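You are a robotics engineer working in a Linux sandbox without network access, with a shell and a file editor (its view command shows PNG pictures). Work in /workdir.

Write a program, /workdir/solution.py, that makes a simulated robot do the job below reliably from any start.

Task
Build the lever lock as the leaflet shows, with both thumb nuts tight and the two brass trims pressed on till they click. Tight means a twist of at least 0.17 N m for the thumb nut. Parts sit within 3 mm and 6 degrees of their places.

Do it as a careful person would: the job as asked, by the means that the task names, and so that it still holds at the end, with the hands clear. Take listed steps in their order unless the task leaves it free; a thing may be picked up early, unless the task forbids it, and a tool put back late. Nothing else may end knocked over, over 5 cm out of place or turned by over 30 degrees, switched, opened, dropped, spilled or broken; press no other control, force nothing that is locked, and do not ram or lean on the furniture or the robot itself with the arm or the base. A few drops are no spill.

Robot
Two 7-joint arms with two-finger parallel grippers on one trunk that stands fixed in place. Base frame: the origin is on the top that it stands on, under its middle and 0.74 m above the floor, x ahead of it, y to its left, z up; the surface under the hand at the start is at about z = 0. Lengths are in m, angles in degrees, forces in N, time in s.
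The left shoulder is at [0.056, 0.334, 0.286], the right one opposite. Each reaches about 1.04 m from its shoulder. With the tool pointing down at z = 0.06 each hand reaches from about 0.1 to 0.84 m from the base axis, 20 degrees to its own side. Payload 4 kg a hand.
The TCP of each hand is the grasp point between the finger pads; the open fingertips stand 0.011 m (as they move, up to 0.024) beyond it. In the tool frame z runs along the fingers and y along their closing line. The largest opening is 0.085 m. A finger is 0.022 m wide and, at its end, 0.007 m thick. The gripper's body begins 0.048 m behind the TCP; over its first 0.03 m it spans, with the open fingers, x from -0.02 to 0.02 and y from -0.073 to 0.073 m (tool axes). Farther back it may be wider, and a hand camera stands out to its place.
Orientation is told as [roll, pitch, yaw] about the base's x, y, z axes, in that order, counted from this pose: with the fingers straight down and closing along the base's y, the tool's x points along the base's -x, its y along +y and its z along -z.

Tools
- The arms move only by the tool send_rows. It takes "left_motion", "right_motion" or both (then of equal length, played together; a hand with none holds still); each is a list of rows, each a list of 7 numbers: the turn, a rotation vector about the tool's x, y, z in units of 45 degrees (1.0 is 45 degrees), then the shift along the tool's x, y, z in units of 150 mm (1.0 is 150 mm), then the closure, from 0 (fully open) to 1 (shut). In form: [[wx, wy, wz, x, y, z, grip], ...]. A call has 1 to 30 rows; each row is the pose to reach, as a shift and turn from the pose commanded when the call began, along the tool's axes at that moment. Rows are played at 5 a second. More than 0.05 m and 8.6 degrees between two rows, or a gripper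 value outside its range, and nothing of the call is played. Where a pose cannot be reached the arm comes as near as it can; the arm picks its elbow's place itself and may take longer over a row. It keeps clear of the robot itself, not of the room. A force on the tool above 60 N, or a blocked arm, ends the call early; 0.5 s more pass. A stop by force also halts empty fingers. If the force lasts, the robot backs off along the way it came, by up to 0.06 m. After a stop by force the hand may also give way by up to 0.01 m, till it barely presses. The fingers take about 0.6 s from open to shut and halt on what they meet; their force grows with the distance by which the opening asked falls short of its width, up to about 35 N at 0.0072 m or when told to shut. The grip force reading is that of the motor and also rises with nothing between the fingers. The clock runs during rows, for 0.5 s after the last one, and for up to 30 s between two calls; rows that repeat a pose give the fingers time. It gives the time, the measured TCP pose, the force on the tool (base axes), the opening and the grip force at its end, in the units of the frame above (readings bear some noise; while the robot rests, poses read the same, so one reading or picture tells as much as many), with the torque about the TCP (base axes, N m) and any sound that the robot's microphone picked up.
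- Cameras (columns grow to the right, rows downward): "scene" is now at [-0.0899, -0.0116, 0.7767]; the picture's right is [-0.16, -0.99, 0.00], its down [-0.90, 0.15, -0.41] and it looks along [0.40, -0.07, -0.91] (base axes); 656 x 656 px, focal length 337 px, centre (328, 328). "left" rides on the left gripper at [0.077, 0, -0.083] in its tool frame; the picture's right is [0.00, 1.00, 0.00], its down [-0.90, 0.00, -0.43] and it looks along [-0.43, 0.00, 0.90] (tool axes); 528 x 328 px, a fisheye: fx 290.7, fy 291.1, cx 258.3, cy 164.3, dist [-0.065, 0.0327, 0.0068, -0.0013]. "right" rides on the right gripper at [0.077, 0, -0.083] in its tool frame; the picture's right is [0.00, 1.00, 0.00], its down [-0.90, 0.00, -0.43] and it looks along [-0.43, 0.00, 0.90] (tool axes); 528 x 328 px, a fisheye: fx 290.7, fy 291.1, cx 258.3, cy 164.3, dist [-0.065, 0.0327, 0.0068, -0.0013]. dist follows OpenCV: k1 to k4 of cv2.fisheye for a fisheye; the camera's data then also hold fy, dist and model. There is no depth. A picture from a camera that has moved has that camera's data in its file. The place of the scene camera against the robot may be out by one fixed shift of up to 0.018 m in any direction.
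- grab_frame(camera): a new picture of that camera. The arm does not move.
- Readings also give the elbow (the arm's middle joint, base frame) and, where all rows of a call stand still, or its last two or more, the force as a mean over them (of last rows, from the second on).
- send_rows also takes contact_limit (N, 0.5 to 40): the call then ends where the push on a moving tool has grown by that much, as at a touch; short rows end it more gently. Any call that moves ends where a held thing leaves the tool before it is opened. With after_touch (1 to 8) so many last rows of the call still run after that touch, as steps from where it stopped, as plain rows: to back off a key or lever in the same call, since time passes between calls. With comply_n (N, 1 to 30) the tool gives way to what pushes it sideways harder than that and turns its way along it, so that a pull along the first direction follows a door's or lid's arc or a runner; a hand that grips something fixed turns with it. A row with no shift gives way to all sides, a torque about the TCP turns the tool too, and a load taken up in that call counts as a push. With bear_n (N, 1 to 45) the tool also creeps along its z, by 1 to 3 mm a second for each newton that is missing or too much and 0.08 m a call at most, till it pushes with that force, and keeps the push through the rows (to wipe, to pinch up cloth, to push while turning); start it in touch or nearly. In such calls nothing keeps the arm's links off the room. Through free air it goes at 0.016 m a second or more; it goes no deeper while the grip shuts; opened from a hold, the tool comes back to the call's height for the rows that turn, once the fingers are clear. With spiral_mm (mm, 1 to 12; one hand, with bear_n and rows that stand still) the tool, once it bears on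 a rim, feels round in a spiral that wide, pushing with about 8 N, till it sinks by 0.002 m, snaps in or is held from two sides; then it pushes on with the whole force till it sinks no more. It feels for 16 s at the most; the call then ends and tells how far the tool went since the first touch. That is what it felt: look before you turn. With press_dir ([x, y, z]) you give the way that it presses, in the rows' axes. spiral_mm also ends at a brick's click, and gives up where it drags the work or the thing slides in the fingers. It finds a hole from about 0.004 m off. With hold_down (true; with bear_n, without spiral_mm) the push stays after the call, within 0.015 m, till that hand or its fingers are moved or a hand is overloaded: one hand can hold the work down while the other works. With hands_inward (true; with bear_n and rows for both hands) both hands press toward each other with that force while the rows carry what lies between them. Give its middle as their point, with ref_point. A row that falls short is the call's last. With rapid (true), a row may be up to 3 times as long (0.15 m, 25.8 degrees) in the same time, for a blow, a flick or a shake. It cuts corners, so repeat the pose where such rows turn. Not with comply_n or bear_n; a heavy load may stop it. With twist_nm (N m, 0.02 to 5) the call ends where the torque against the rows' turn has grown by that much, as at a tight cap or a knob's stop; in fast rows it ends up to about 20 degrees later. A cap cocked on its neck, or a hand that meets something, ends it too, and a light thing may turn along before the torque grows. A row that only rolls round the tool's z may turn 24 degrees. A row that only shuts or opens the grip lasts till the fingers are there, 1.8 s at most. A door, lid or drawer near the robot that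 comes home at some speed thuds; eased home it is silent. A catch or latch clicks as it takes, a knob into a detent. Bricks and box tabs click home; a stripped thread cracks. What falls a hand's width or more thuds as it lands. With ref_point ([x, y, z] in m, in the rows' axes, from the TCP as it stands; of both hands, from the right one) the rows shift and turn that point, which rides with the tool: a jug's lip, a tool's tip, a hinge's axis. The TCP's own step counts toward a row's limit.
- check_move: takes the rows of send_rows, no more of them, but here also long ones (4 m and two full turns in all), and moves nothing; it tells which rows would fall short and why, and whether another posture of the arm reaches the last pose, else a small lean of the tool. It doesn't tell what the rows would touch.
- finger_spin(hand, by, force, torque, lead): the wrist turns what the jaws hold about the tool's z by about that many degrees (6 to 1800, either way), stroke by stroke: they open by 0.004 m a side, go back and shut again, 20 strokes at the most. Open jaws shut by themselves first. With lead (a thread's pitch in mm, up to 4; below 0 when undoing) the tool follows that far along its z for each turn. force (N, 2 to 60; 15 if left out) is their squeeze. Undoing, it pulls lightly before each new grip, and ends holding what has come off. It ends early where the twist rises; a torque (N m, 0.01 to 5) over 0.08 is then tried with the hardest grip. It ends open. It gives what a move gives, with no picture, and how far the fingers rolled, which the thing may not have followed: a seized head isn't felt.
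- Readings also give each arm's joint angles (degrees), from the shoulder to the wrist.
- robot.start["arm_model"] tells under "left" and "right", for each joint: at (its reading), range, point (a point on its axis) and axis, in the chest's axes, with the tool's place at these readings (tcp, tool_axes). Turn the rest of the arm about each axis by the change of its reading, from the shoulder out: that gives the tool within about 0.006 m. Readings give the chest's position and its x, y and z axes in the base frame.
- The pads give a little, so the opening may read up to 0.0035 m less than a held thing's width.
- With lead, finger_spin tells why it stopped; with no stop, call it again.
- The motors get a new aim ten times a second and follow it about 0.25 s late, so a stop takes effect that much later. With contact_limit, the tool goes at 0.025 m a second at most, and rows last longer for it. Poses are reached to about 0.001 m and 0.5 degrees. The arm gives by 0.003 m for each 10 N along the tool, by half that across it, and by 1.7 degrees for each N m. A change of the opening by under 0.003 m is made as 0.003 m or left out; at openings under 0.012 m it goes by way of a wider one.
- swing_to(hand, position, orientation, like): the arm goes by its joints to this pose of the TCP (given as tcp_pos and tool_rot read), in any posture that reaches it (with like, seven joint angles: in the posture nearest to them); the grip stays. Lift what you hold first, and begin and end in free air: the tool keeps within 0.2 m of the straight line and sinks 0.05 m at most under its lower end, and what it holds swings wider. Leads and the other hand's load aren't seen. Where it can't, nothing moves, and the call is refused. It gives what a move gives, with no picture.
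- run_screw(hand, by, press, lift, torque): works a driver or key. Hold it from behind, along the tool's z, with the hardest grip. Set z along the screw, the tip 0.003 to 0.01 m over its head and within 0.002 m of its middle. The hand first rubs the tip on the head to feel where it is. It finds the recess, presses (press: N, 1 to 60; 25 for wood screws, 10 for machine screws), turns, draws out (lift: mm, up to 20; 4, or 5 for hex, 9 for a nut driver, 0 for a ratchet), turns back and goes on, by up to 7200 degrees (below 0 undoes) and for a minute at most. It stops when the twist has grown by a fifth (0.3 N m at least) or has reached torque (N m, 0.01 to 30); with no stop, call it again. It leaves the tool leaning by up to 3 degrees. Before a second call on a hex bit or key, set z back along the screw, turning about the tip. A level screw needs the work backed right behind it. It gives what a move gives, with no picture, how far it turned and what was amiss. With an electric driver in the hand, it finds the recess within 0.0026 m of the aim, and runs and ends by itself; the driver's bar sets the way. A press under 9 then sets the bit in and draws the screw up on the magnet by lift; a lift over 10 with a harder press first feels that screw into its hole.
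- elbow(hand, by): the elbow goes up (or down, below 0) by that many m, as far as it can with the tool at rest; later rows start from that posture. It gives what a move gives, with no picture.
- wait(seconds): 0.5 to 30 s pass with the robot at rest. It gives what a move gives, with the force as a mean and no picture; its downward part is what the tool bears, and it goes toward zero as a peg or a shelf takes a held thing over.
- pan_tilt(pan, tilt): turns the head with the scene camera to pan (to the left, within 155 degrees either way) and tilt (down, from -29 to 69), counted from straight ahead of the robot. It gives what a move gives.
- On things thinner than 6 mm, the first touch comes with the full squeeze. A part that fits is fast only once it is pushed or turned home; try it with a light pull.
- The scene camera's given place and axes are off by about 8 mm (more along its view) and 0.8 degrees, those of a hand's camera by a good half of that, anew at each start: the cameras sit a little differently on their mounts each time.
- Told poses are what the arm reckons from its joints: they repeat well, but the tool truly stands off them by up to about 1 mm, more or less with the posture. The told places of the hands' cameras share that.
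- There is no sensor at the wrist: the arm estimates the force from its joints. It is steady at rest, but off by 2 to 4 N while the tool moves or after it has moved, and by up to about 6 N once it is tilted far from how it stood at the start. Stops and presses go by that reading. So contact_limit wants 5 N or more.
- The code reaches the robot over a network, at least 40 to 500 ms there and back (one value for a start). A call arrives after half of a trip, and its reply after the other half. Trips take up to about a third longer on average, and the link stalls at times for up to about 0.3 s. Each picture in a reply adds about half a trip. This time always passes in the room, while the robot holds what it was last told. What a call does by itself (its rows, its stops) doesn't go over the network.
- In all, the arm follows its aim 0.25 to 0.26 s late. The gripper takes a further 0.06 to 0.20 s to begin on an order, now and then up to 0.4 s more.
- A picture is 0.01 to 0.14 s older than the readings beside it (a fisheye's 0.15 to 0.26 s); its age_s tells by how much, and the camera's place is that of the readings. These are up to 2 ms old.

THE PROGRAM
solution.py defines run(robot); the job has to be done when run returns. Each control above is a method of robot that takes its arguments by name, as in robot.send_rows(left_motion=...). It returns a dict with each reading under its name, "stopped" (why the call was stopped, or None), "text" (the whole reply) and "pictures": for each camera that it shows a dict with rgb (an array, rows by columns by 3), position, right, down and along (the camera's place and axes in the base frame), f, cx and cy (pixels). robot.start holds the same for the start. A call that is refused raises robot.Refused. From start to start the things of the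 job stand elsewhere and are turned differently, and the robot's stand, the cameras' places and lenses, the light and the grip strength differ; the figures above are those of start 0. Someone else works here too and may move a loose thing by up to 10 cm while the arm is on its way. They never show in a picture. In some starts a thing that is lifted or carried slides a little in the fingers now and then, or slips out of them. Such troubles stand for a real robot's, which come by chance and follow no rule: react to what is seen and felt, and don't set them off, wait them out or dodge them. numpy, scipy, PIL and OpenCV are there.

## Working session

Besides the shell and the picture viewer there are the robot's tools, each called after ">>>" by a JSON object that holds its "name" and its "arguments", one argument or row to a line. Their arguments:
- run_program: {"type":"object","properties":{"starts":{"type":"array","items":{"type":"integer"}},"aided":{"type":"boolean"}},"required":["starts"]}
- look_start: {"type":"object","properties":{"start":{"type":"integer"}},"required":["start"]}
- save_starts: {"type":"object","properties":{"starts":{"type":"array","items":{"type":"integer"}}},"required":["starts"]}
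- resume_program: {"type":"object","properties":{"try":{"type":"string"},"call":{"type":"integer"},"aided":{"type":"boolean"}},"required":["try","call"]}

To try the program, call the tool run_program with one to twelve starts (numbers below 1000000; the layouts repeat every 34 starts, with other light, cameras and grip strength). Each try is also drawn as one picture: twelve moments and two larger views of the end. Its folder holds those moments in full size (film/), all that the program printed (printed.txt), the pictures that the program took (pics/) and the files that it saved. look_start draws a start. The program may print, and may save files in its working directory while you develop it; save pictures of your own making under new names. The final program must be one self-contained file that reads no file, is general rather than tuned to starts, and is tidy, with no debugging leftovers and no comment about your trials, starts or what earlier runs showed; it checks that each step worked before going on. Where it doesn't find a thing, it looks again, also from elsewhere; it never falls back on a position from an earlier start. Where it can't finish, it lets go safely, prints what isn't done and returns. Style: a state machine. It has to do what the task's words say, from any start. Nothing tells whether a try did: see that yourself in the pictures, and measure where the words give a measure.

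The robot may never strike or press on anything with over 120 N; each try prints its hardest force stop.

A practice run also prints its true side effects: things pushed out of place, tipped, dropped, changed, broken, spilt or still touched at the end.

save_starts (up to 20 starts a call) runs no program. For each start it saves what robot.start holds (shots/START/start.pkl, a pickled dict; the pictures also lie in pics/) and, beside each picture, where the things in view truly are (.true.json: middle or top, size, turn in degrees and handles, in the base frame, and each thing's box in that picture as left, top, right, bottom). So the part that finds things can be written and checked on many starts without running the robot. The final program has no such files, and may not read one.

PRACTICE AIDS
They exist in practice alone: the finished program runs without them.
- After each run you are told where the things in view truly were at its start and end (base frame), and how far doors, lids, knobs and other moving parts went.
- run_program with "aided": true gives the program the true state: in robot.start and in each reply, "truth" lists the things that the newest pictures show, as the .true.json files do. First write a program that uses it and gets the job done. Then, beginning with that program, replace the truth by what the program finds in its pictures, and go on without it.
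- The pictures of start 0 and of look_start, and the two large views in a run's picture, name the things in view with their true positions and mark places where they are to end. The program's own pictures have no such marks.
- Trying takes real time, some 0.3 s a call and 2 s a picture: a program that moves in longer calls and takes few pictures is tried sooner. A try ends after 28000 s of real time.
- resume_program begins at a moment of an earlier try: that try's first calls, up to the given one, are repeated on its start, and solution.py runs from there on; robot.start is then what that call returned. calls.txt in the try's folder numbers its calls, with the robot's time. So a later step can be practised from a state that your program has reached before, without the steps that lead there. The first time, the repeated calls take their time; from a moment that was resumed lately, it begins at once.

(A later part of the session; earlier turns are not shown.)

```bash
cd /workdir && cat src/10_geometry.py src/20_shapes.py src/25_parts.py
```

```text
import collections
import contextlib
import functools
import heapq
import itertools
import time

import cv2
import numpy as np
from scipy.ndimage import percentile_filter
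from scipy.optimize import least_squares
from scipy.spatial import ConvexHull, Delaunay
from scipy.spatial.distance import cdist
from scipy.spatial.transform import Rotation

# ----------------------------------------------------------------------------------------------
# Poses (4 x 4 matrices; lengths in mm, angles in degrees)
# ----------------------------------------------------------------------------------------------

UP = np.array([0.0, 0.0, 1.0])
NO_LOAD = np.zeros((0, 4))


def shift(x=0.0, y=0.0, z=0.0):
    pose = np.eye(4)
    pose[:3, 3] = x, y, z
    return pose


def turn(x=0.0, y=0.0, z=0.0):
    """The pose that turns by this rotation vector."""
    pose = np.eye(4)
    pose[:3, :3] = cv2.Rodrigues(np.radians(np.array([x, y, z], float)))[0]
    return pose


def planar(x, y, z=0.0, yaw=0.0):
    return shift(x, y, z) @ turn(z=yaw)


def nudge(step):
    """The pose of six numbers: a shift, then a rotation vector."""
    return shift(*step[:3]) @ turn(*step[3:])


def inverse(pose):
    back = np.eye(4)
    back[:3, :3] = pose[:3, :3].T
    back[:3, 3] = -pose[:3, :3].T @ pose[:3, 3]
    return back


def apply(pose, points):
    return np.asarray(points, float) @ pose[:3, :3].T + pose[:3, 3]


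def rotation_vector(pose):
    return Rotation.from_matrix(pose[:3, :3]).as_rotvec(degrees=True)


def yaw_of(pose):
    return float(np.degrees(np.arctan2(pose[1, 0] - pose[0, 1], pose[0, 0] + pose[1, 1])))


def tilt_of(pose):
    return float(np.degrees(np.arccos(np.clip(pose[2, 2], -1, 1))))


def level(pose, z=0.0):
    return planar(*pose[:2, 3], z, yaw_of(pose))


def about(pose, yaw):
    """The motion that turns round the upright line through the pose."""
    return planar(*pose[:3, 3], yaw) @ shift(*-pose[:3, 3])


def apart(first, second):
    """The distance and the angle between two poses."""
    change = inverse(first) @ second
    return np.array([length(change[:3, 3]), length(rotation_vector(change))])


def grid(xs, ys, z):
    return np.array(list(itertools.product(xs, ys, [z])), float)


def spaced(points, gap):
    """Those of the points that are more than `gap` from all that come before them."""
    kept = np.zeros((0, 3))
    for point in points:
        if np.all(length(kept - point) > gap):
            kept = np.r_[kept, [point]]
    return kept


def wrap(angle, period=360.0):
    return (angle + period / 2) % period - period / 2


def length(vectors):
    return np.linalg.norm(vectors, axis=-1)


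def unit(vectors):
    return vectors / (length(vectors)[..., None] + 1e-12)


# ----------------------------------------------------------------------------------------------
# Solids: their edges for fitting to pictures, their volume for hiding and for collisions
# ----------------------------------------------------------------------------------------------

def arc(x, y, radius, start=0.0, end=360.0, radius_y=None):
    whole = end - start == 360
    count = max(3, int(abs(end - start) / 10) + (0 if whole else 1))
    angles = np.radians(np.linspace(start, end, count, endpoint=not whole))
    return np.c_[x + radius * np.cos(angles), y + (radius_y or radius) * np.sin(angles)]


def rectangle(x0, x1, y0, y1):
    return np.array([[x0, y0], [x1, y0], [x1, y1], [x0, y1]], float)


def rounded(x0, x1, y0, y1, radius):
    return np.r_[arc(x1 - radius, y1 - radius, radius, 0, 90), arc(x0 + radius, y1 - radius, radius, 90, 180),
                 arc(x0 + radius, y0 + radius, radius, 180, 270), arc(x1 - radius, y0 + radius, radius, 270, 360)]


def prism(outline, z0, z1, hole=False):
    """A solid is a stack of anticlockwise outlines, and whether it is cut away."""
    outline = np.asarray(outline, float)
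    return [np.c_[outline, np.full(len(outline), z)] for z in (z0, z1)], hole


def block(x0, x1, y0, y1, z0, z1, hole=False):
    return prism(rectangle(x0, x1, y0, y1), z0, z1, hole)


def lathe(x, y, profile, hole=False):
    return [np.c_[arc(x, y, radius), np.full(36, z)] for radius, z in profile], hole


def disc(x, y, radius, z0, z1, hole=False):
    return lathe(x, y, [(radius, z0), (radius, z1)], hole)


def rod(radius, y0, y1):
    """A round bar along y."""
    angles = np.radians(np.arange(-75, 76, 30))
    return [np.c_[rectangle(-x, x, y0, y1), np.full(4, z)] for x, z in radius * np.c_[np.cos(angles), np.sin(angles)]], False


class Shape:
    CELL = 0.5

    def __init__(self, *solids, spacing=1.2, pose=np.eye(4), opaque=None):
        """The solids are drawn in axes of their own, which `pose` puts into the shape's.

        Of a see-through shape, only `opaque` hides anything."""
        self.solids, self.drawn, self.opaque = solids, inverse(pose), opaque
        parts = [self._edges(rings, hole, spacing) for rings, hole in solids]
        points, tangents, faces = (np.concatenate(a) for a in zip(*parts))
        self.low, self.high = points.min(0), points.max(0)
        self.points, self.tangents, self.faces = apply(pose, points), tangents @ pose[:3, :3].T, faces @ pose[:3, :3].T
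        self.crease = np.sum(faces[:, 0] * faces[:, 1], 1) < 0.8
        self._grid = None

    @staticmethod
    def _edges(rings, hole, spacing):
        """Points along all edges, with the edge's direction and its two faces' normals."""
        rings = np.array(rings)
        ahead = np.roll(rings, -1, 1)
        sides = unit(np.cross(ahead[1:] - rings[:-1], rings[1:] - ahead[:-1]))
        sides *= -1 if hole else 1
        caps = np.broadcast_to(UP, (1, *rings.shape[1:]))
        bands = np.concatenate([-caps, sides, caps])
        start = np.concatenate([rings, rings[:-1]]).reshape(-1, 3)
        end = np.concatenate([ahead, rings[1:]]).reshape(-1, 3)
        faces = np.stack([np.concatenate([bands[:-1], sides]).reshape(-1, 3),
                          np.concatenate([bands[1:], np.roll(sides, 1, 1)]).reshape(-1, 3)], 1)
        counts = np.maximum(1, np.round(length(end - start) / spacing + 0.013)).astype(int)
        edge = np.repeat(np.arange(len(counts)), counts)
        share = (np.arange(len(edge)) - (np.cumsum(counts) - counts)[edge] + 0.5) / counts[edge]
        return start[edge] + (end - start)[edge] * share[:, None], unit(end - start)[edge], faces[edge]

    @property
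    def grid(self):
        """Occupied cells, indexed z, y, x, with a free border."""
        if self._grid is None:
            size = np.ceil((self.high - self.low) / self.CELL).astype(int) + 5
            grid = np.zeros(size[::-1], np.uint8)
            for rings, hole in self.solids:
                heights = [ring[0, 2] for ring in rings]
                for layer in range(size[2]):
                    z = self.low[2] + (layer - 2) * self.CELL
                    if heights[0] <= z <= heights[-1]:
                        at = np.interp(z, heights, np.arange(len(rings)))
                        k = min(int(at), len(rings) - 2)
                        ring = rings[k] + (rings[k + 1] - rings[k]) * (at - k)
                        cells = ((ring[:, :2] - self.low[:2]) / self.CELL + 2) * 16
                        cv2.fillPoly(grid[layer], [np.round(cells).astype(np.int32)], int(not hole), shift=4)
            cross = cv2.getStructuringElement(cv2.MORPH_CROSS, (3, 3))
            self._grid = np.array([cv2.erode(layer, cross) for layer in grid], bool)
        return self._grid

    @property
    def centre(self):
        """The centre of mass."""
        return apply(inverse(self.drawn), self.low + (np.argwhere(self.grid).mean(0)[::-1] - 2) * self.CELL)

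    def _contains(self, points):
        grid = self.grid
        cells = ((points - self.low) / self.CELL + 2.5).astype(int)
        cells = np.clip(cells, 0, np.array(grid.shape[::-1]) - 1)
        return grid[cells[..., 2], cells[..., 1], cells[..., 0]]

    def hides(self, points, eye):
        """Which points (own axes) this shape hides from the eye."""
        if self.opaque:
            return self.opaque.hides(points, eye)
        points, eye = apply(self.drawn, points), apply(self.drawn, eye)
        way = unit(eye - points)
        with np.errstate(divide="ignore", invalid="ignore"):
            a, b = (self.low - points) / way, (self.high - points) / way
        near = np.maximum(np.nanmax(np.minimum(a, b), 1), 0.9)
        far = np.minimum(np.nanmin(np.maximum(a, b), 1), length(eye - points))
        hidden = np.zeros(len(points), bool)
        hit = np.flatnonzero(near < far)
        if len(hit):
            steps = near[hit, None] + (far - near)[hit, None] * np.linspace(0, 1, 32) ** 1.5
            hidden[hit] = self._contains(points[hit, None] + way[hit, None] * steps[..., None]).any(1)
        return hidden

    def visible(self, eye):
        """Indices of the edge points that show from the eye, and which of them are outlines."""
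        facing = np.einsum("nkj,nj->nk", self.faces, eye - self.points) > 0
        outline = facing[:, 0] != facing[:, 1]
        index = np.flatnonzero(outline | (self.crease & facing[:, 0]))
        index = index[~self.hides(self.points[index], eye)]
        return index, outline[index]


class Assembly:
    """Shapes, each in a pose of its own, that are fitted to a picture as one."""

    def __init__(self, members):
        self.members = members
        self.points = np.concatenate([apply(pose, shape.points) for shape, pose in members])
        self.tangents = np.concatenate([shape.tangents @ pose[:3, :3].T for shape, pose in members])

    def hides(self, points, eye):
        return hidden_by(self.members, points, eye)

    def visible(self, eye):
        found, first = [], 0
        for rank, (shape, pose) in enumerate(self.members):
            index, outline = shape.visible(apply(inverse(pose), eye))
            shown = ~hidden_by(self.members[:rank] + self.members[rank + 1:], self.points[first + index], eye)
            found.append((first + index[shown], outline[shown]))
            first += len(shape.points)
        return tuple(np.concatenate(column) for column in zip(*found))


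class Relief:
    """The heights of the things within `half` of a spot, each widened by a margin."""

    CELLS = 600

    def __init__(self, centre, things, half=150):
        self.corner, self.cell = centre[:2] - half, 2 * half / self.CELLS
        outlines = []
        for shape, pose in things:
            pose = pose @ inverse(shape.drawn)
            for rings, hole in shape.solids:
                rings = apply(pose, rings)
                for band in () if hole else zip(rings, rings[1:]):
                    cells = np.round((np.array(band)[..., :2] - self.corner) / self.cell * 16).astype(np.int32)
                    flat = cells if abs(pose[2, 2]) > 0.99 else [cv2.convexHull(cells.reshape(-1, 2))]
                    outlines += [(np.array(band)[..., 2].max(), outline) for outline in flat]
        self.maps = {0: np.zeros((self.CELLS, self.CELLS), np.float32)}
        for height, outline in sorted(outlines, key=lambda item: item[0]):
            cv2.fillPoly(self.maps[0], [outline], float(height), shift=4)

    def headroom(self, points, margin=0):
        """How far the points could sink before one of them meets something."""
        if margin not in self.maps:
            side = 2 * round(margin / self.cell) + 1
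            self.maps[margin] = cv2.dilate(self.maps[0], cv2.getStructuringElement(cv2.MORPH_ELLIPSE, (side, side)))
        cells = np.clip(((points[..., :2] - self.corner) / self.cell + 0.5).astype(int), 0, self.CELLS - 1)
        return (points[..., 2] - self.maps[margin][cells[..., 1], cells[..., 0]]).min(-1)


def hidden_by(things, points, eye):
    hidden = np.zeros(len(points), bool)
    for shape, pose in things:
        back = inverse(pose)
        hidden[~hidden] = shape.hides(apply(back, points[~hidden]), apply(back, eye))
    return hidden


# ----------------------------------------------------------------------------------------------
# The gripper, in the tool's axes
# ----------------------------------------------------------------------------------------------

WIDE = 85.2
DOWN = turn(y=180)
CAMERA_MOUNT = shift(77, 0, -83) @ turn(y=-25.5) @ turn(z=90)


def tip_depth(opening):
    """How far the fingertips stand beyond the TCP; they swing on links 57.5 mm long."""
    return np.sqrt(57.5 ** 2 - (opening / 2 - 5.7) ** 2) - 33.3


def finger_poses(tool, opening):
    return [tool @ turn(z=side) @ shift(0, opening / 2, tip_depth(opening)) for side in (0, 180)]


# One finger, from the middle of its pad's end, a little larger than life: what it may hide.
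FINGER = Shape(block(-12, 12, -0.8, 8.5, -39, 1), block(-9, 9, 8, 14.5, -42, -4),
               block(-21, 21, -8, 35, -62, -37), spacing=5)


# The same finger and the rest of the hand as they are: what they may touch.
FINGER_BODY = Shape(block(-11, 11, 0, 3.7, -38, 0), block(-11, 11, 3.7, 7.5, -38, 0),
                    block(-7.5, 7.5, 7.5, 13.5, -40, -6), block(-19.5, 19.5, -4, 33, -60, -40), spacing=3)
HAND_BODY = Shape(block(-20, 20, -45, 45, -60, -49), block(-20, 20, -8, 8, -60, -49), disc(0, 0, 38, -133, -70),
                  block(30, 99, -14, 14, -115, -83), block(-56, -30, -17, 17, -121, -83),
                  block(30, 84, -46, 46, -175, -132), spacing=8)


@functools.cache
def hand_points(*openings):
    """Points on the hand, with its fingers at each of these openings."""
    fingers = [apply(pose, FINGER_BODY.points) for opening in openings for pose in finger_poses(np.eye(4), opening)]
    return np.concatenate([HAND_BODY.points, *fingers])


@functools.cache
def hand_corners(opening):
    """The forward corners of the blocks of hand and fingers."""
    finger, body = (np.concatenate([rings[1] for rings, _ in shape.solids if len(rings[1]) == 4])
                    for shape in (FINGER_BODY, HAND_BODY))
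    return np.concatenate([body, *(apply(pose, finger) for pose in finger_poses(np.eye(4), opening))])


def open_pads():
    """The rubber and metal layers of both pads with the gripper wide open."""
    half = np.array([(9.45, -28.15), (11, -26.6), (11, 7.6), (7.8, 10.8)])
    outline = np.r_[half, half[::-1] * (-1, 1)]
    layers = [(42.8, 44.45), (44.45, 49.4), (-44.45, -42.8), (-49.4, -44.45)]
    return Shape(*(prism(outline, *layer) for layer in layers), spacing=0.8, pose=turn(x=90))


PADS = open_pads()
PAD_ROOTS = Shape(block(-13, 8, -55, 55, -36, -26), spacing=5)


# ----------------------------------------------------------------------------------------------
# The lock's case. Its axes: x along the long side, y from the keyhole's wall toward the latch.
# ----------------------------------------------------------------------------------------------

FLOOR, RIM, STUD_TOP, PLATE = 22.5, 46.8, 60.3, 3.9
PIVOT, SPINDLE, KEYHOLE = (-8, -8), (28, -8), (-22, -34)
STUDS = (-56, -40), (60, 12)


def pin(x, y, radius, top):
    return lathe(x, y, [(radius, FLOOR), (radius, top - 1.5), (radius - 1, top)])


def ring(x, y, inner, outer, z0, z1):
    return disc(x, y, outer, z0, z1), disc(x, y, inner, z0, z1, hole=True)


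def keyhole(radius, slot, reach):
    start = np.degrees(np.arcsin(slot / radius))
    return np.r_[arc(0, 0, radius, start - 90, 270 - start), [(-slot, -reach), (slot, -reach)]]


CASE = Shape(
    prism(rounded(-86, 86, -74, 74, 3), 0.6, 17.8),
    block(-80, 80, -60, 60, 17.8, FLOOR),
    prism([(-80, -60), (80, -60), (80, -38.1), (76.15, -38.1), (76.15, -56.15), (-76.15, -56.15),
           (-76.15, -22.9), (-80, -22.9)], FLOOR, RIM),
    prism([(80, -26), (80, 60), (-80, 60), (-80, 46), (-76.15, 46), (-76.15, 56.15), (76.15, 56.15),
           (76.15, -26)], FLOOR, RIM),
    block(-80, -76.15, 7, 24.1, FLOOR, RIM),
    *ring(*SPINDLE, 11.4, 14.5, FLOOR, 25.5), *ring(*KEYHOLE, 9.35, 12.3, FLOOR, 25.1),
    block(-23.45, -20.55, -43.3, -39.05, FLOOR, 25.1),
    pin(*PIVOT, 3.45, 47), pin(14.35, 6.8, 2, 34), pin(26.05, 12, 2, 34),
    *(pin(x, y, 3.05, STUD_TOP) for x, y in STUDS),
    block(-35.8, -26.2, 39.8, 45, FLOOR, 30.5), block(-35.8, -26.2, 25.2, 30.3, FLOOR, 30.5),
    block(15.2, 21.3, 39.9, 45.8, FLOOR, 30.6), block(30.7, 33.4, 29.2, 40.8, FLOOR, 25.7),
    block(66.8, 76.15, 27.2, 42.8, FLOOR, 35.4),
    *(block(x - 2.2, x + 2.2, y - 1.3, y + 1.3, FLOOR, 28) for x in (37.5, 62.6) for y in (26.7, 43.5)),
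    *(disc(x, y, 3.35, 17.8, 19.3) for x in (-76.45, 76.45) for y in (-67.2, 67.2)),
    disc(30, -44.1, 3.35, FLOOR, 23.7), disc(-66.2, 15.9, 3.35, FLOOR, 23.7),
    spacing=1.5)
CASE_OUTLINE = Shape(block(-86, 86, -74, 74, 0, 17.8), block(-80, 80, -60, 60, 17.8, RIM),
                     block(-76, 76, -56, 56, FLOOR, RIM, hole=True), spacing=5)


# ----------------------------------------------------------------------------------------------
# The kit's parts, each in axes of its own with z up as it sits in the lock
# ----------------------------------------------------------------------------------------------

UPRIGHT, OVER = [np.eye(4)], [turn(x=180)]
ON_SIDE, ON_END = [turn(x=90), turn(x=-90)], [turn(y=90), turn(y=-90)]

# A point that the pads must cover, how far past it they may reach, their closing direction (None for along z)
# and the part's width there.
Grip = collections.namedtuple("Grip", "point depth yaw width cost", defaults=[0.0])


class Kind:
    """A kind of part.

    `twins` are the turns that leave the part looking the same. `rests` are its attitudes on the bench, the usual
    one first; after a fall it may lie on any of its `sides`, and may then be taken by the `rescue` grips too.
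    `drop` is how far over its seat it is let go, where the fingers cannot follow it down; if it meets something
    more than `slack` above that, it has not gone in."""

    def __init__(self, name, colour, shape, grips=(), rescue=(), turns=1, flip=None,
                 rests=UPRIGHT, sides=OVER + ON_SIDE + ON_END, drop=0.0, slack=1.5):
        self.name, self.colour, self.shape, self.grips, self.rescue = name, colour, shape, grips, rescue
        self.turns, self.drop, self.slack = turns, drop, slack
        self.middle = (shape.points.min(0) + shape.points.max(0)) / 2
        self.radius = float(length(shape.points - self.middle).max())
        self.twins = [turn(z=360 / turns * k) for k in range(turns)]
        if flip:
            self.twins += [self.turned(*flip) @ twin for twin in self.twins]
        self.rests, self.sides = [self.resting(attitude) for attitude in rests], []
        for side in (*rests, *sides):
            if all((old @ twin)[2, :3] @ side[2, :3] < 0.9 for old in self.sides for twin in self.twins):
                self.sides.append(side)

    def turned(self, x=0.0, y=0.0, z=0.0):
        """The turn by this rotation vector round the part's middle."""
        return shift(*self.middle) @ turn(x, y, z) @ shift(*-self.middle)

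    def resting(self, attitude):
        """The pose in this attitude with the middle over the origin and the lowest point at z = 0."""
        x, y, _ = apply(attitude, self.middle)
        return shift(-x, -y, -apply(attitude, self.shape.points)[:, 2].min()) @ attitude

    def tilt(self, pose):
        """How far the part in this pose leans from upright."""
        return min(tilt_of(pose @ twin) for twin in self.twins)


def lever(name, notch, gate):
    outline = np.r_[[(-50.9, 12.9), (-50.9, -12.9), (-25, -12.9), (-19, notch), (-9, notch), (-3.5, -12.9), (0, -12.9)],
                    arc(0, 0, 12, -70, 70), [(0, 12.9)]]
    window = [(-40, -4.3), (-32, -4.3), (-32, gate - 2), (-25, gate - 2), (-25, -4.3), (-17, -4.3),
              (-17, 4.3), (-25, 4.3), (-25, gate + 2), (-32, gate + 2), (-32, 4.3), (-40, 4.3)]
    shape = Shape(prism(outline, 0, LEVER), disc(0, 0, 3.95, 0, LEVER, hole=True), prism(window, 0, LEVER, hole=True))
    edges = (-48, 90, 26, 1), (-36, 90, 26, 0.5), (-26, 90, 26, 0.3), (-1, 90, 26, 1), (-19.5, 0, 63, 2)
    rescue = [*(Grip((x, 0, z), 7, *edge) for x, *edge in edges for z in (0, LEVER)),
              *(Grip((x, y, 2), 8, None, LEVER, 1) for x, y in ((-46, 0), (7, 0), (-30, 8), (-30, -8), (-8, 8), (-8, -6)))]
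    return Kind(f"{name} lever", name, shape, [Grip((-36, 0, LEVER), 7, 90, 26)], rescue,
                sides=OVER + ON_SIDE, drop=2.5, slack=1.2)


LEVER = 4.0
ROUND = 24
LEVERS = [lever("red", -11.2, 1.4), lever("blue", -8.1, -2.05), lever("yellow", -10.1, 0.4),
          lever("green", -11.8, 2.25), lever("purple", -8.8, -0.75)]
SPRING = Kind(
    "spring", "coil", Shape(disc(0, 0, 6.4, -16, 16), pose=shift(z=6.4) @ turn(y=90)),
    [Grip((x, 0, 6.4), 5.6, 90, 12.8, abs(x) / 8) for x in (0, 2, -2, 10, -10)] + [Grip((0, 0, 6.4), 5.4, 0, 32, 3)],
    turns=2, sides=ON_END, drop=3, slack=2.5)
LATCH = Kind(
    "latch bolt", "brass",
    Shape(prism([(-63.4, 9.9), (-51.1, -9.9), (-30.4, -9.9), (-30.4, 9.9)], 0, 17.9),
          block(-30.4, 53.9, -3.9, 3.9, 0, 15.8), block(53.9, 61.9, -17.7, 9.8, 0, 15.8)),
    [Grip((x, 0, 15.8), 13.8, 90, 8, abs(x + 4) / 20) for x in (-6, 8, 22)] + [Grip((-40, 0, 17.9), 15, 90, 19.8, 4)],
    [Grip((x, 0, 8), 7, yaw, width, abs(x + 4) / 20) for x in (-16, -4, 12, 28, 40) for yaw, width in ((90, 8), (None, 15.8))],
    sides=OVER + ON_SIDE, slack=2.6)
SNIB = Kind(
    "snib", "orange",
    Shape(block(-16.8, -2.7, -8.9, 8.9, 0, 20), block(-2.7, 2.7, -5, 5, 0, 20), block(2.7, 11.1, -10.8, 10.8, 0, 20)),
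    [Grip((-2.85, 0, 20), 16, 0, 28), Grip((6, 0, 20), 16, 90, 21.6, 3)],
    [Grip((-2.85, 0, 10), 7, 0, 28), Grip((6, 0, 10), 7, 90, 21.6), Grip((-11, 0, 10), 5, 90, 17.8, 1),
     Grip((-2.85, 0, 10), 7, None, 20)], flip=(180, 0, 0), slack=6)
FOLLOWER = Kind(
    "follower", "black",
    Shape(disc(0, 0, 10.9, 0, 22), block(-4.5, 4.5, -4.5, 4.5, 0, 22, hole=True),
          prism(apply(turn(z=114), np.c_[rectangle(10.3, 31, -3.45, 3.45), np.zeros(4)])[:, :2], 6.4, 16.2)),
    [Grip((0, 0, 22), 16, yaw, 21.8, abs(yaw - 24) / 40) for yaw in (24, 4, 44, -16, 64)],
    [*(Grip((0, 0, 11), 7, yaw, 21.8) for yaw in (24, -16, 64)), Grip((0, 0, 11), 7, None, 22, 1),
     *(Grip((0, 0, z), 4, yaw, 21.8, 1) for z in (1.5, 20.5) for yaw in (92, 114, 136))])
DEAD_BOLT = Kind(
    "dead bolt", "steel",
    Shape(block(-87, -54, -13.9, 13.9, 0, 17.6), block(-54, 12.2, -12, 12, 0, 3.8), disc(0, 0, 3.85, 0, 3.8, hole=True),
          block(-37.9, -33.2, -2.8, 2.8, 3.8, 24.8)),
    [Grip((x, 0, 17.6), 14.6, 90, 28, cost) for x, cost in ((-56, 0), (-70, 1), (-85, 2))]
    + [Grip((-35.5, 0, 24.8), 12, yaw, 5, 4) for yaw in (0, 90)],
    [Grip((x, 0, 9), 7, yaw, width) for x in (-62, -78) for yaw, width in ((90, 28), (None, 17.6))],
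    sides=OVER + ON_SIDE, slack=6)
SLEEVE = Kind(
    "sleeve", "white", Shape(*ring(0, 0, 3.5, 7.15, 0, 24.7)),
    [Grip((0, 0, 24.7), 16.7, 90, 14.3), Grip((0, 0, 16), 5, 90, 14.3, 1.5)], [Grip((0, 0, 12.3), 5, None, 24.7, 2)],
    turns=ROUND, flip=(180, 0, 0), rests=UPRIGHT + ON_END[:1], drop=10, slack=4)
BARREL = Kind(
    "key barrel", "brass",
    Shape(prism(np.r_[arc(0, 0, 8.9, -75.4, 255.4), arc(0, 0, 4, 235.8, -55.8)], 0, 22)),
    [Grip((0, 0, 22), 16, yaw, 17.8, abs(yaw) / 40) for yaw in (0, 20, -20, 40, -40)],
    [*(Grip((0, 0, 14), 6, yaw, 17.8) for yaw in range(0, 180, 20)), Grip((0, 0, 11), 6, None, 22, 2)], flip=(0, 180, 0))
HANDLE = block(-36, 5.2, 5.2, 19, PLATE, 16.5)
COVER = Kind(
    "clear plate", None,
    Shape(block(-79.4, 79.4, -59.4, 59.4, 0, PLATE), block(-76.4, 76.4, -56.4, 56.4, PLATE - 0.01, PLATE, hole=True),
          HANDLE, *ring(*SPINDLE, 17.4, 19.7, PLATE, 4.5),
          prism(arc(-22, -38.1, 14.5, radius_y=19.55), PLATE, 4.5),
          prism(arc(-22, -38.1, 12.55, radius_y=17.6), PLATE, 4.5, hole=True),
          disc(*SPINDLE, 6.85, PLATE - 0.01, PLATE, hole=True),
          *(disc(x, y, 3.46, PLATE - 0.01, PLATE, hole=True) for x, y in STUDS), spacing=2, opaque=Shape(HANDLE)),
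    [Grip((-6, 12.1, 16.5), 11.5, 90, 13.8), Grip((-15.4, 12.1, 16.5), 11.5, 0, 41.2, 2)], sides=(), slack=3.5)
NUT = Kind(
    "thumb nut", "brass", Shape(disc(0, 0, 7, 0, 3), disc(0, 0, 11.6, 3, 13), disc(0, 0, 3.2, 0, 13, hole=True)),
    [Grip((0, 0, 13), 10.5, 90, 23.4)], [Grip((0, 0, 8), 6, 90, 23.4), Grip((0, 0, 6.5), 6, None, 13, 1)],
    turns=ROUND, slack=9)
ROUND_TRIM = Kind(
    "round trim", "brass", Shape(*ring(0, 0, 6.8, 16.4, 0, 7.7)),
    [Grip((0, 0, 7.7), 6.7, 90, 33)], [Grip((0, 0, 3.8), 5, 90, 33), Grip((10, 0, 3.8), 6, None, 7.7, 1)],
    turns=ROUND, sides=ON_SIDE, slack=5.5)
OVAL_TRIM = Kind(
    "oval trim", "brass",
    Shape(prism(arc(0, -4.05, 12, radius_y=17), 0, 7.7), prism(keyhole(4.45, 2.8, 13.9), 0, 7.7, hole=True)),
    [Grip((0, -4.05, 7.7), 6.7, 0, 24), Grip((0, -4.05, 7.7), 6.7, 90, 34, 3)],
    [Grip((0, -4.05, 3.8), 5, yaw, width, 1) for yaw, width in ((0, 24), (90, 34), (None, 7.7))], sides=ON_END, slack=5.5)
KEY = Kind(
    "key", None,
    Shape(prism(arc(0, 59.1, 15.8, radius_y=12.7), -2.4, 2.4), prism(arc(0, 61.7, 8, radius_y=5.7), -2.4, 2.4, hole=True),
          rod(3.4, 0, 46.6), prism([(-3.4, 4.6), (-3.4, 18.6), (-12.3, 18.6), (-12.3, 14.5), (-10.3, 14), (-10.3, 12),
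                                    (-13.3, 11.5), (-13.3, 9), (-11.5, 8.5), (-11.5, 4.6)], -1.6, 1.6),
          pose=turn(z=90) @ turn(x=90)),
    [Grip((0, 0, 54), 6, 0, 4.8), *(Grip((x, 0, 59.1), 5, 90, 31.6, 3 + abs(x) / 2) for x in (0, 2.4, -2.4))],
    [Grip((x, 0, z), 5.6, 90, 6.8, (34 - z) / 10) for x in (3.4, -3.4) for z in (31, 34)]
    + [Grip((x, 0, 11), 3.8, 90, 16.7, 2) for x in (1.6, -1.6)],
    rests=ON_END, sides=(), slack=4)
KNOB_SPINDLE = Shape(block(-3.5, 3.5, -3.5, 3.5, 0, 34.6), spacing=0.6)
KNOB_HEAD = Shape(lathe(0, 0, [(10, 34.6), (10, 37.5), (6.3, 39), (6.3, 46.8), (13.5, 49.8), (17.2, 53.8), (18.1, 58.8),
                               (17, 63.8), (14, 66.8), (9, 68)]))
KNOB = Kind(
    "knob", "white", Shape(*KNOB_SPINDLE.solids, *KNOB_HEAD.solids),
    [Grip((0, 0, 58.8), 8.8, yaw, 36, abs(yaw - 45) / 60) for yaw in range(0, 90, 15)] + [Grip((0, 0, 22), 5, 90, 7, 2)],
    turns=4, rests=[np.eye(4), turn(y=76), turn(y=180)], sides=(), slack=4)

TRIMS = [OVAL_TRIM, ROUND_TRIM]
FELT = [NUT, KEY]
PITCH = 1.0
TIGHT = 0.2

BOARD = 8.0
LEVER_BOARD = Kind(
    "lever board", None,
    Shape(block(-137, 137, -50, 50, 0, BOARD),
          *(block(x - 28, x + 28, y - 8, y + 8, BOARD, 16) for x, y in ((-94, -28), (0, -28), (94, -28), (-94, 28), (0, 28))),
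          *(disc(x, y, 1.8, BOARD, 14) for x in (82, 106) for y in (20, 36)), spacing=4))
KEY_BOARD = Kind(
    "key board", None,
    Shape(block(-30, 91, -83, 28, 0, BOARD), block(-14, 14, -17.5, 14.5, BOARD, 33),
          block(47, 75, -14, 14, BOARD, 33), block(57, 65, -4, 4, BOARD, 33, hole=True),
          disc(0, -61, 2.8, BOARD, 18), disc(61, -61, 2.8, BOARD, 18), spacing=2.5))
BOARDS = [LEVER_BOARD, KEY_BOARD]
KEY_STAND = shift(0, 1, BOARD)


# ----------------------------------------------------------------------------------------------
# The leaflet: the parts in their order, with their places in the case's axes
# ----------------------------------------------------------------------------------------------

LID = RIM + PLATE
STEPS = [
    (SPRING, planar(50.1, 35, FLOOR)),
    (LATCH, planar(-32, 35, FLOOR)),
    (SNIB, planar(78, -32, FLOOR)),
    (FOLLOWER, planar(*SPINDLE, FLOOR)),
    (DEAD_BOLT, planar(*PIVOT, FLOOR)),
    *((kind, planar(*PIVOT, FLOOR + 3.8 + LEVER * layer)) for layer, kind in enumerate(LEVERS)),
    *((SLEEVE, planar(*stud, FLOOR)) for stud in STUDS),
    (BARREL, planar(*KEYHOLE, FLOOR)),
    (COVER, planar(0, 0, RIM)),
    *((NUT, planar(*stud, LID)) for stud in STUDS),
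    (OVAL_TRIM, planar(*KEYHOLE, LID)),
    (ROUND_TRIM, planar(*SPINDLE, LID)),
    (KEY, planar(*KEYHOLE, FLOOR)),
    (KNOB, planar(*SPINDLE, FLOOR + 3)),
]
```

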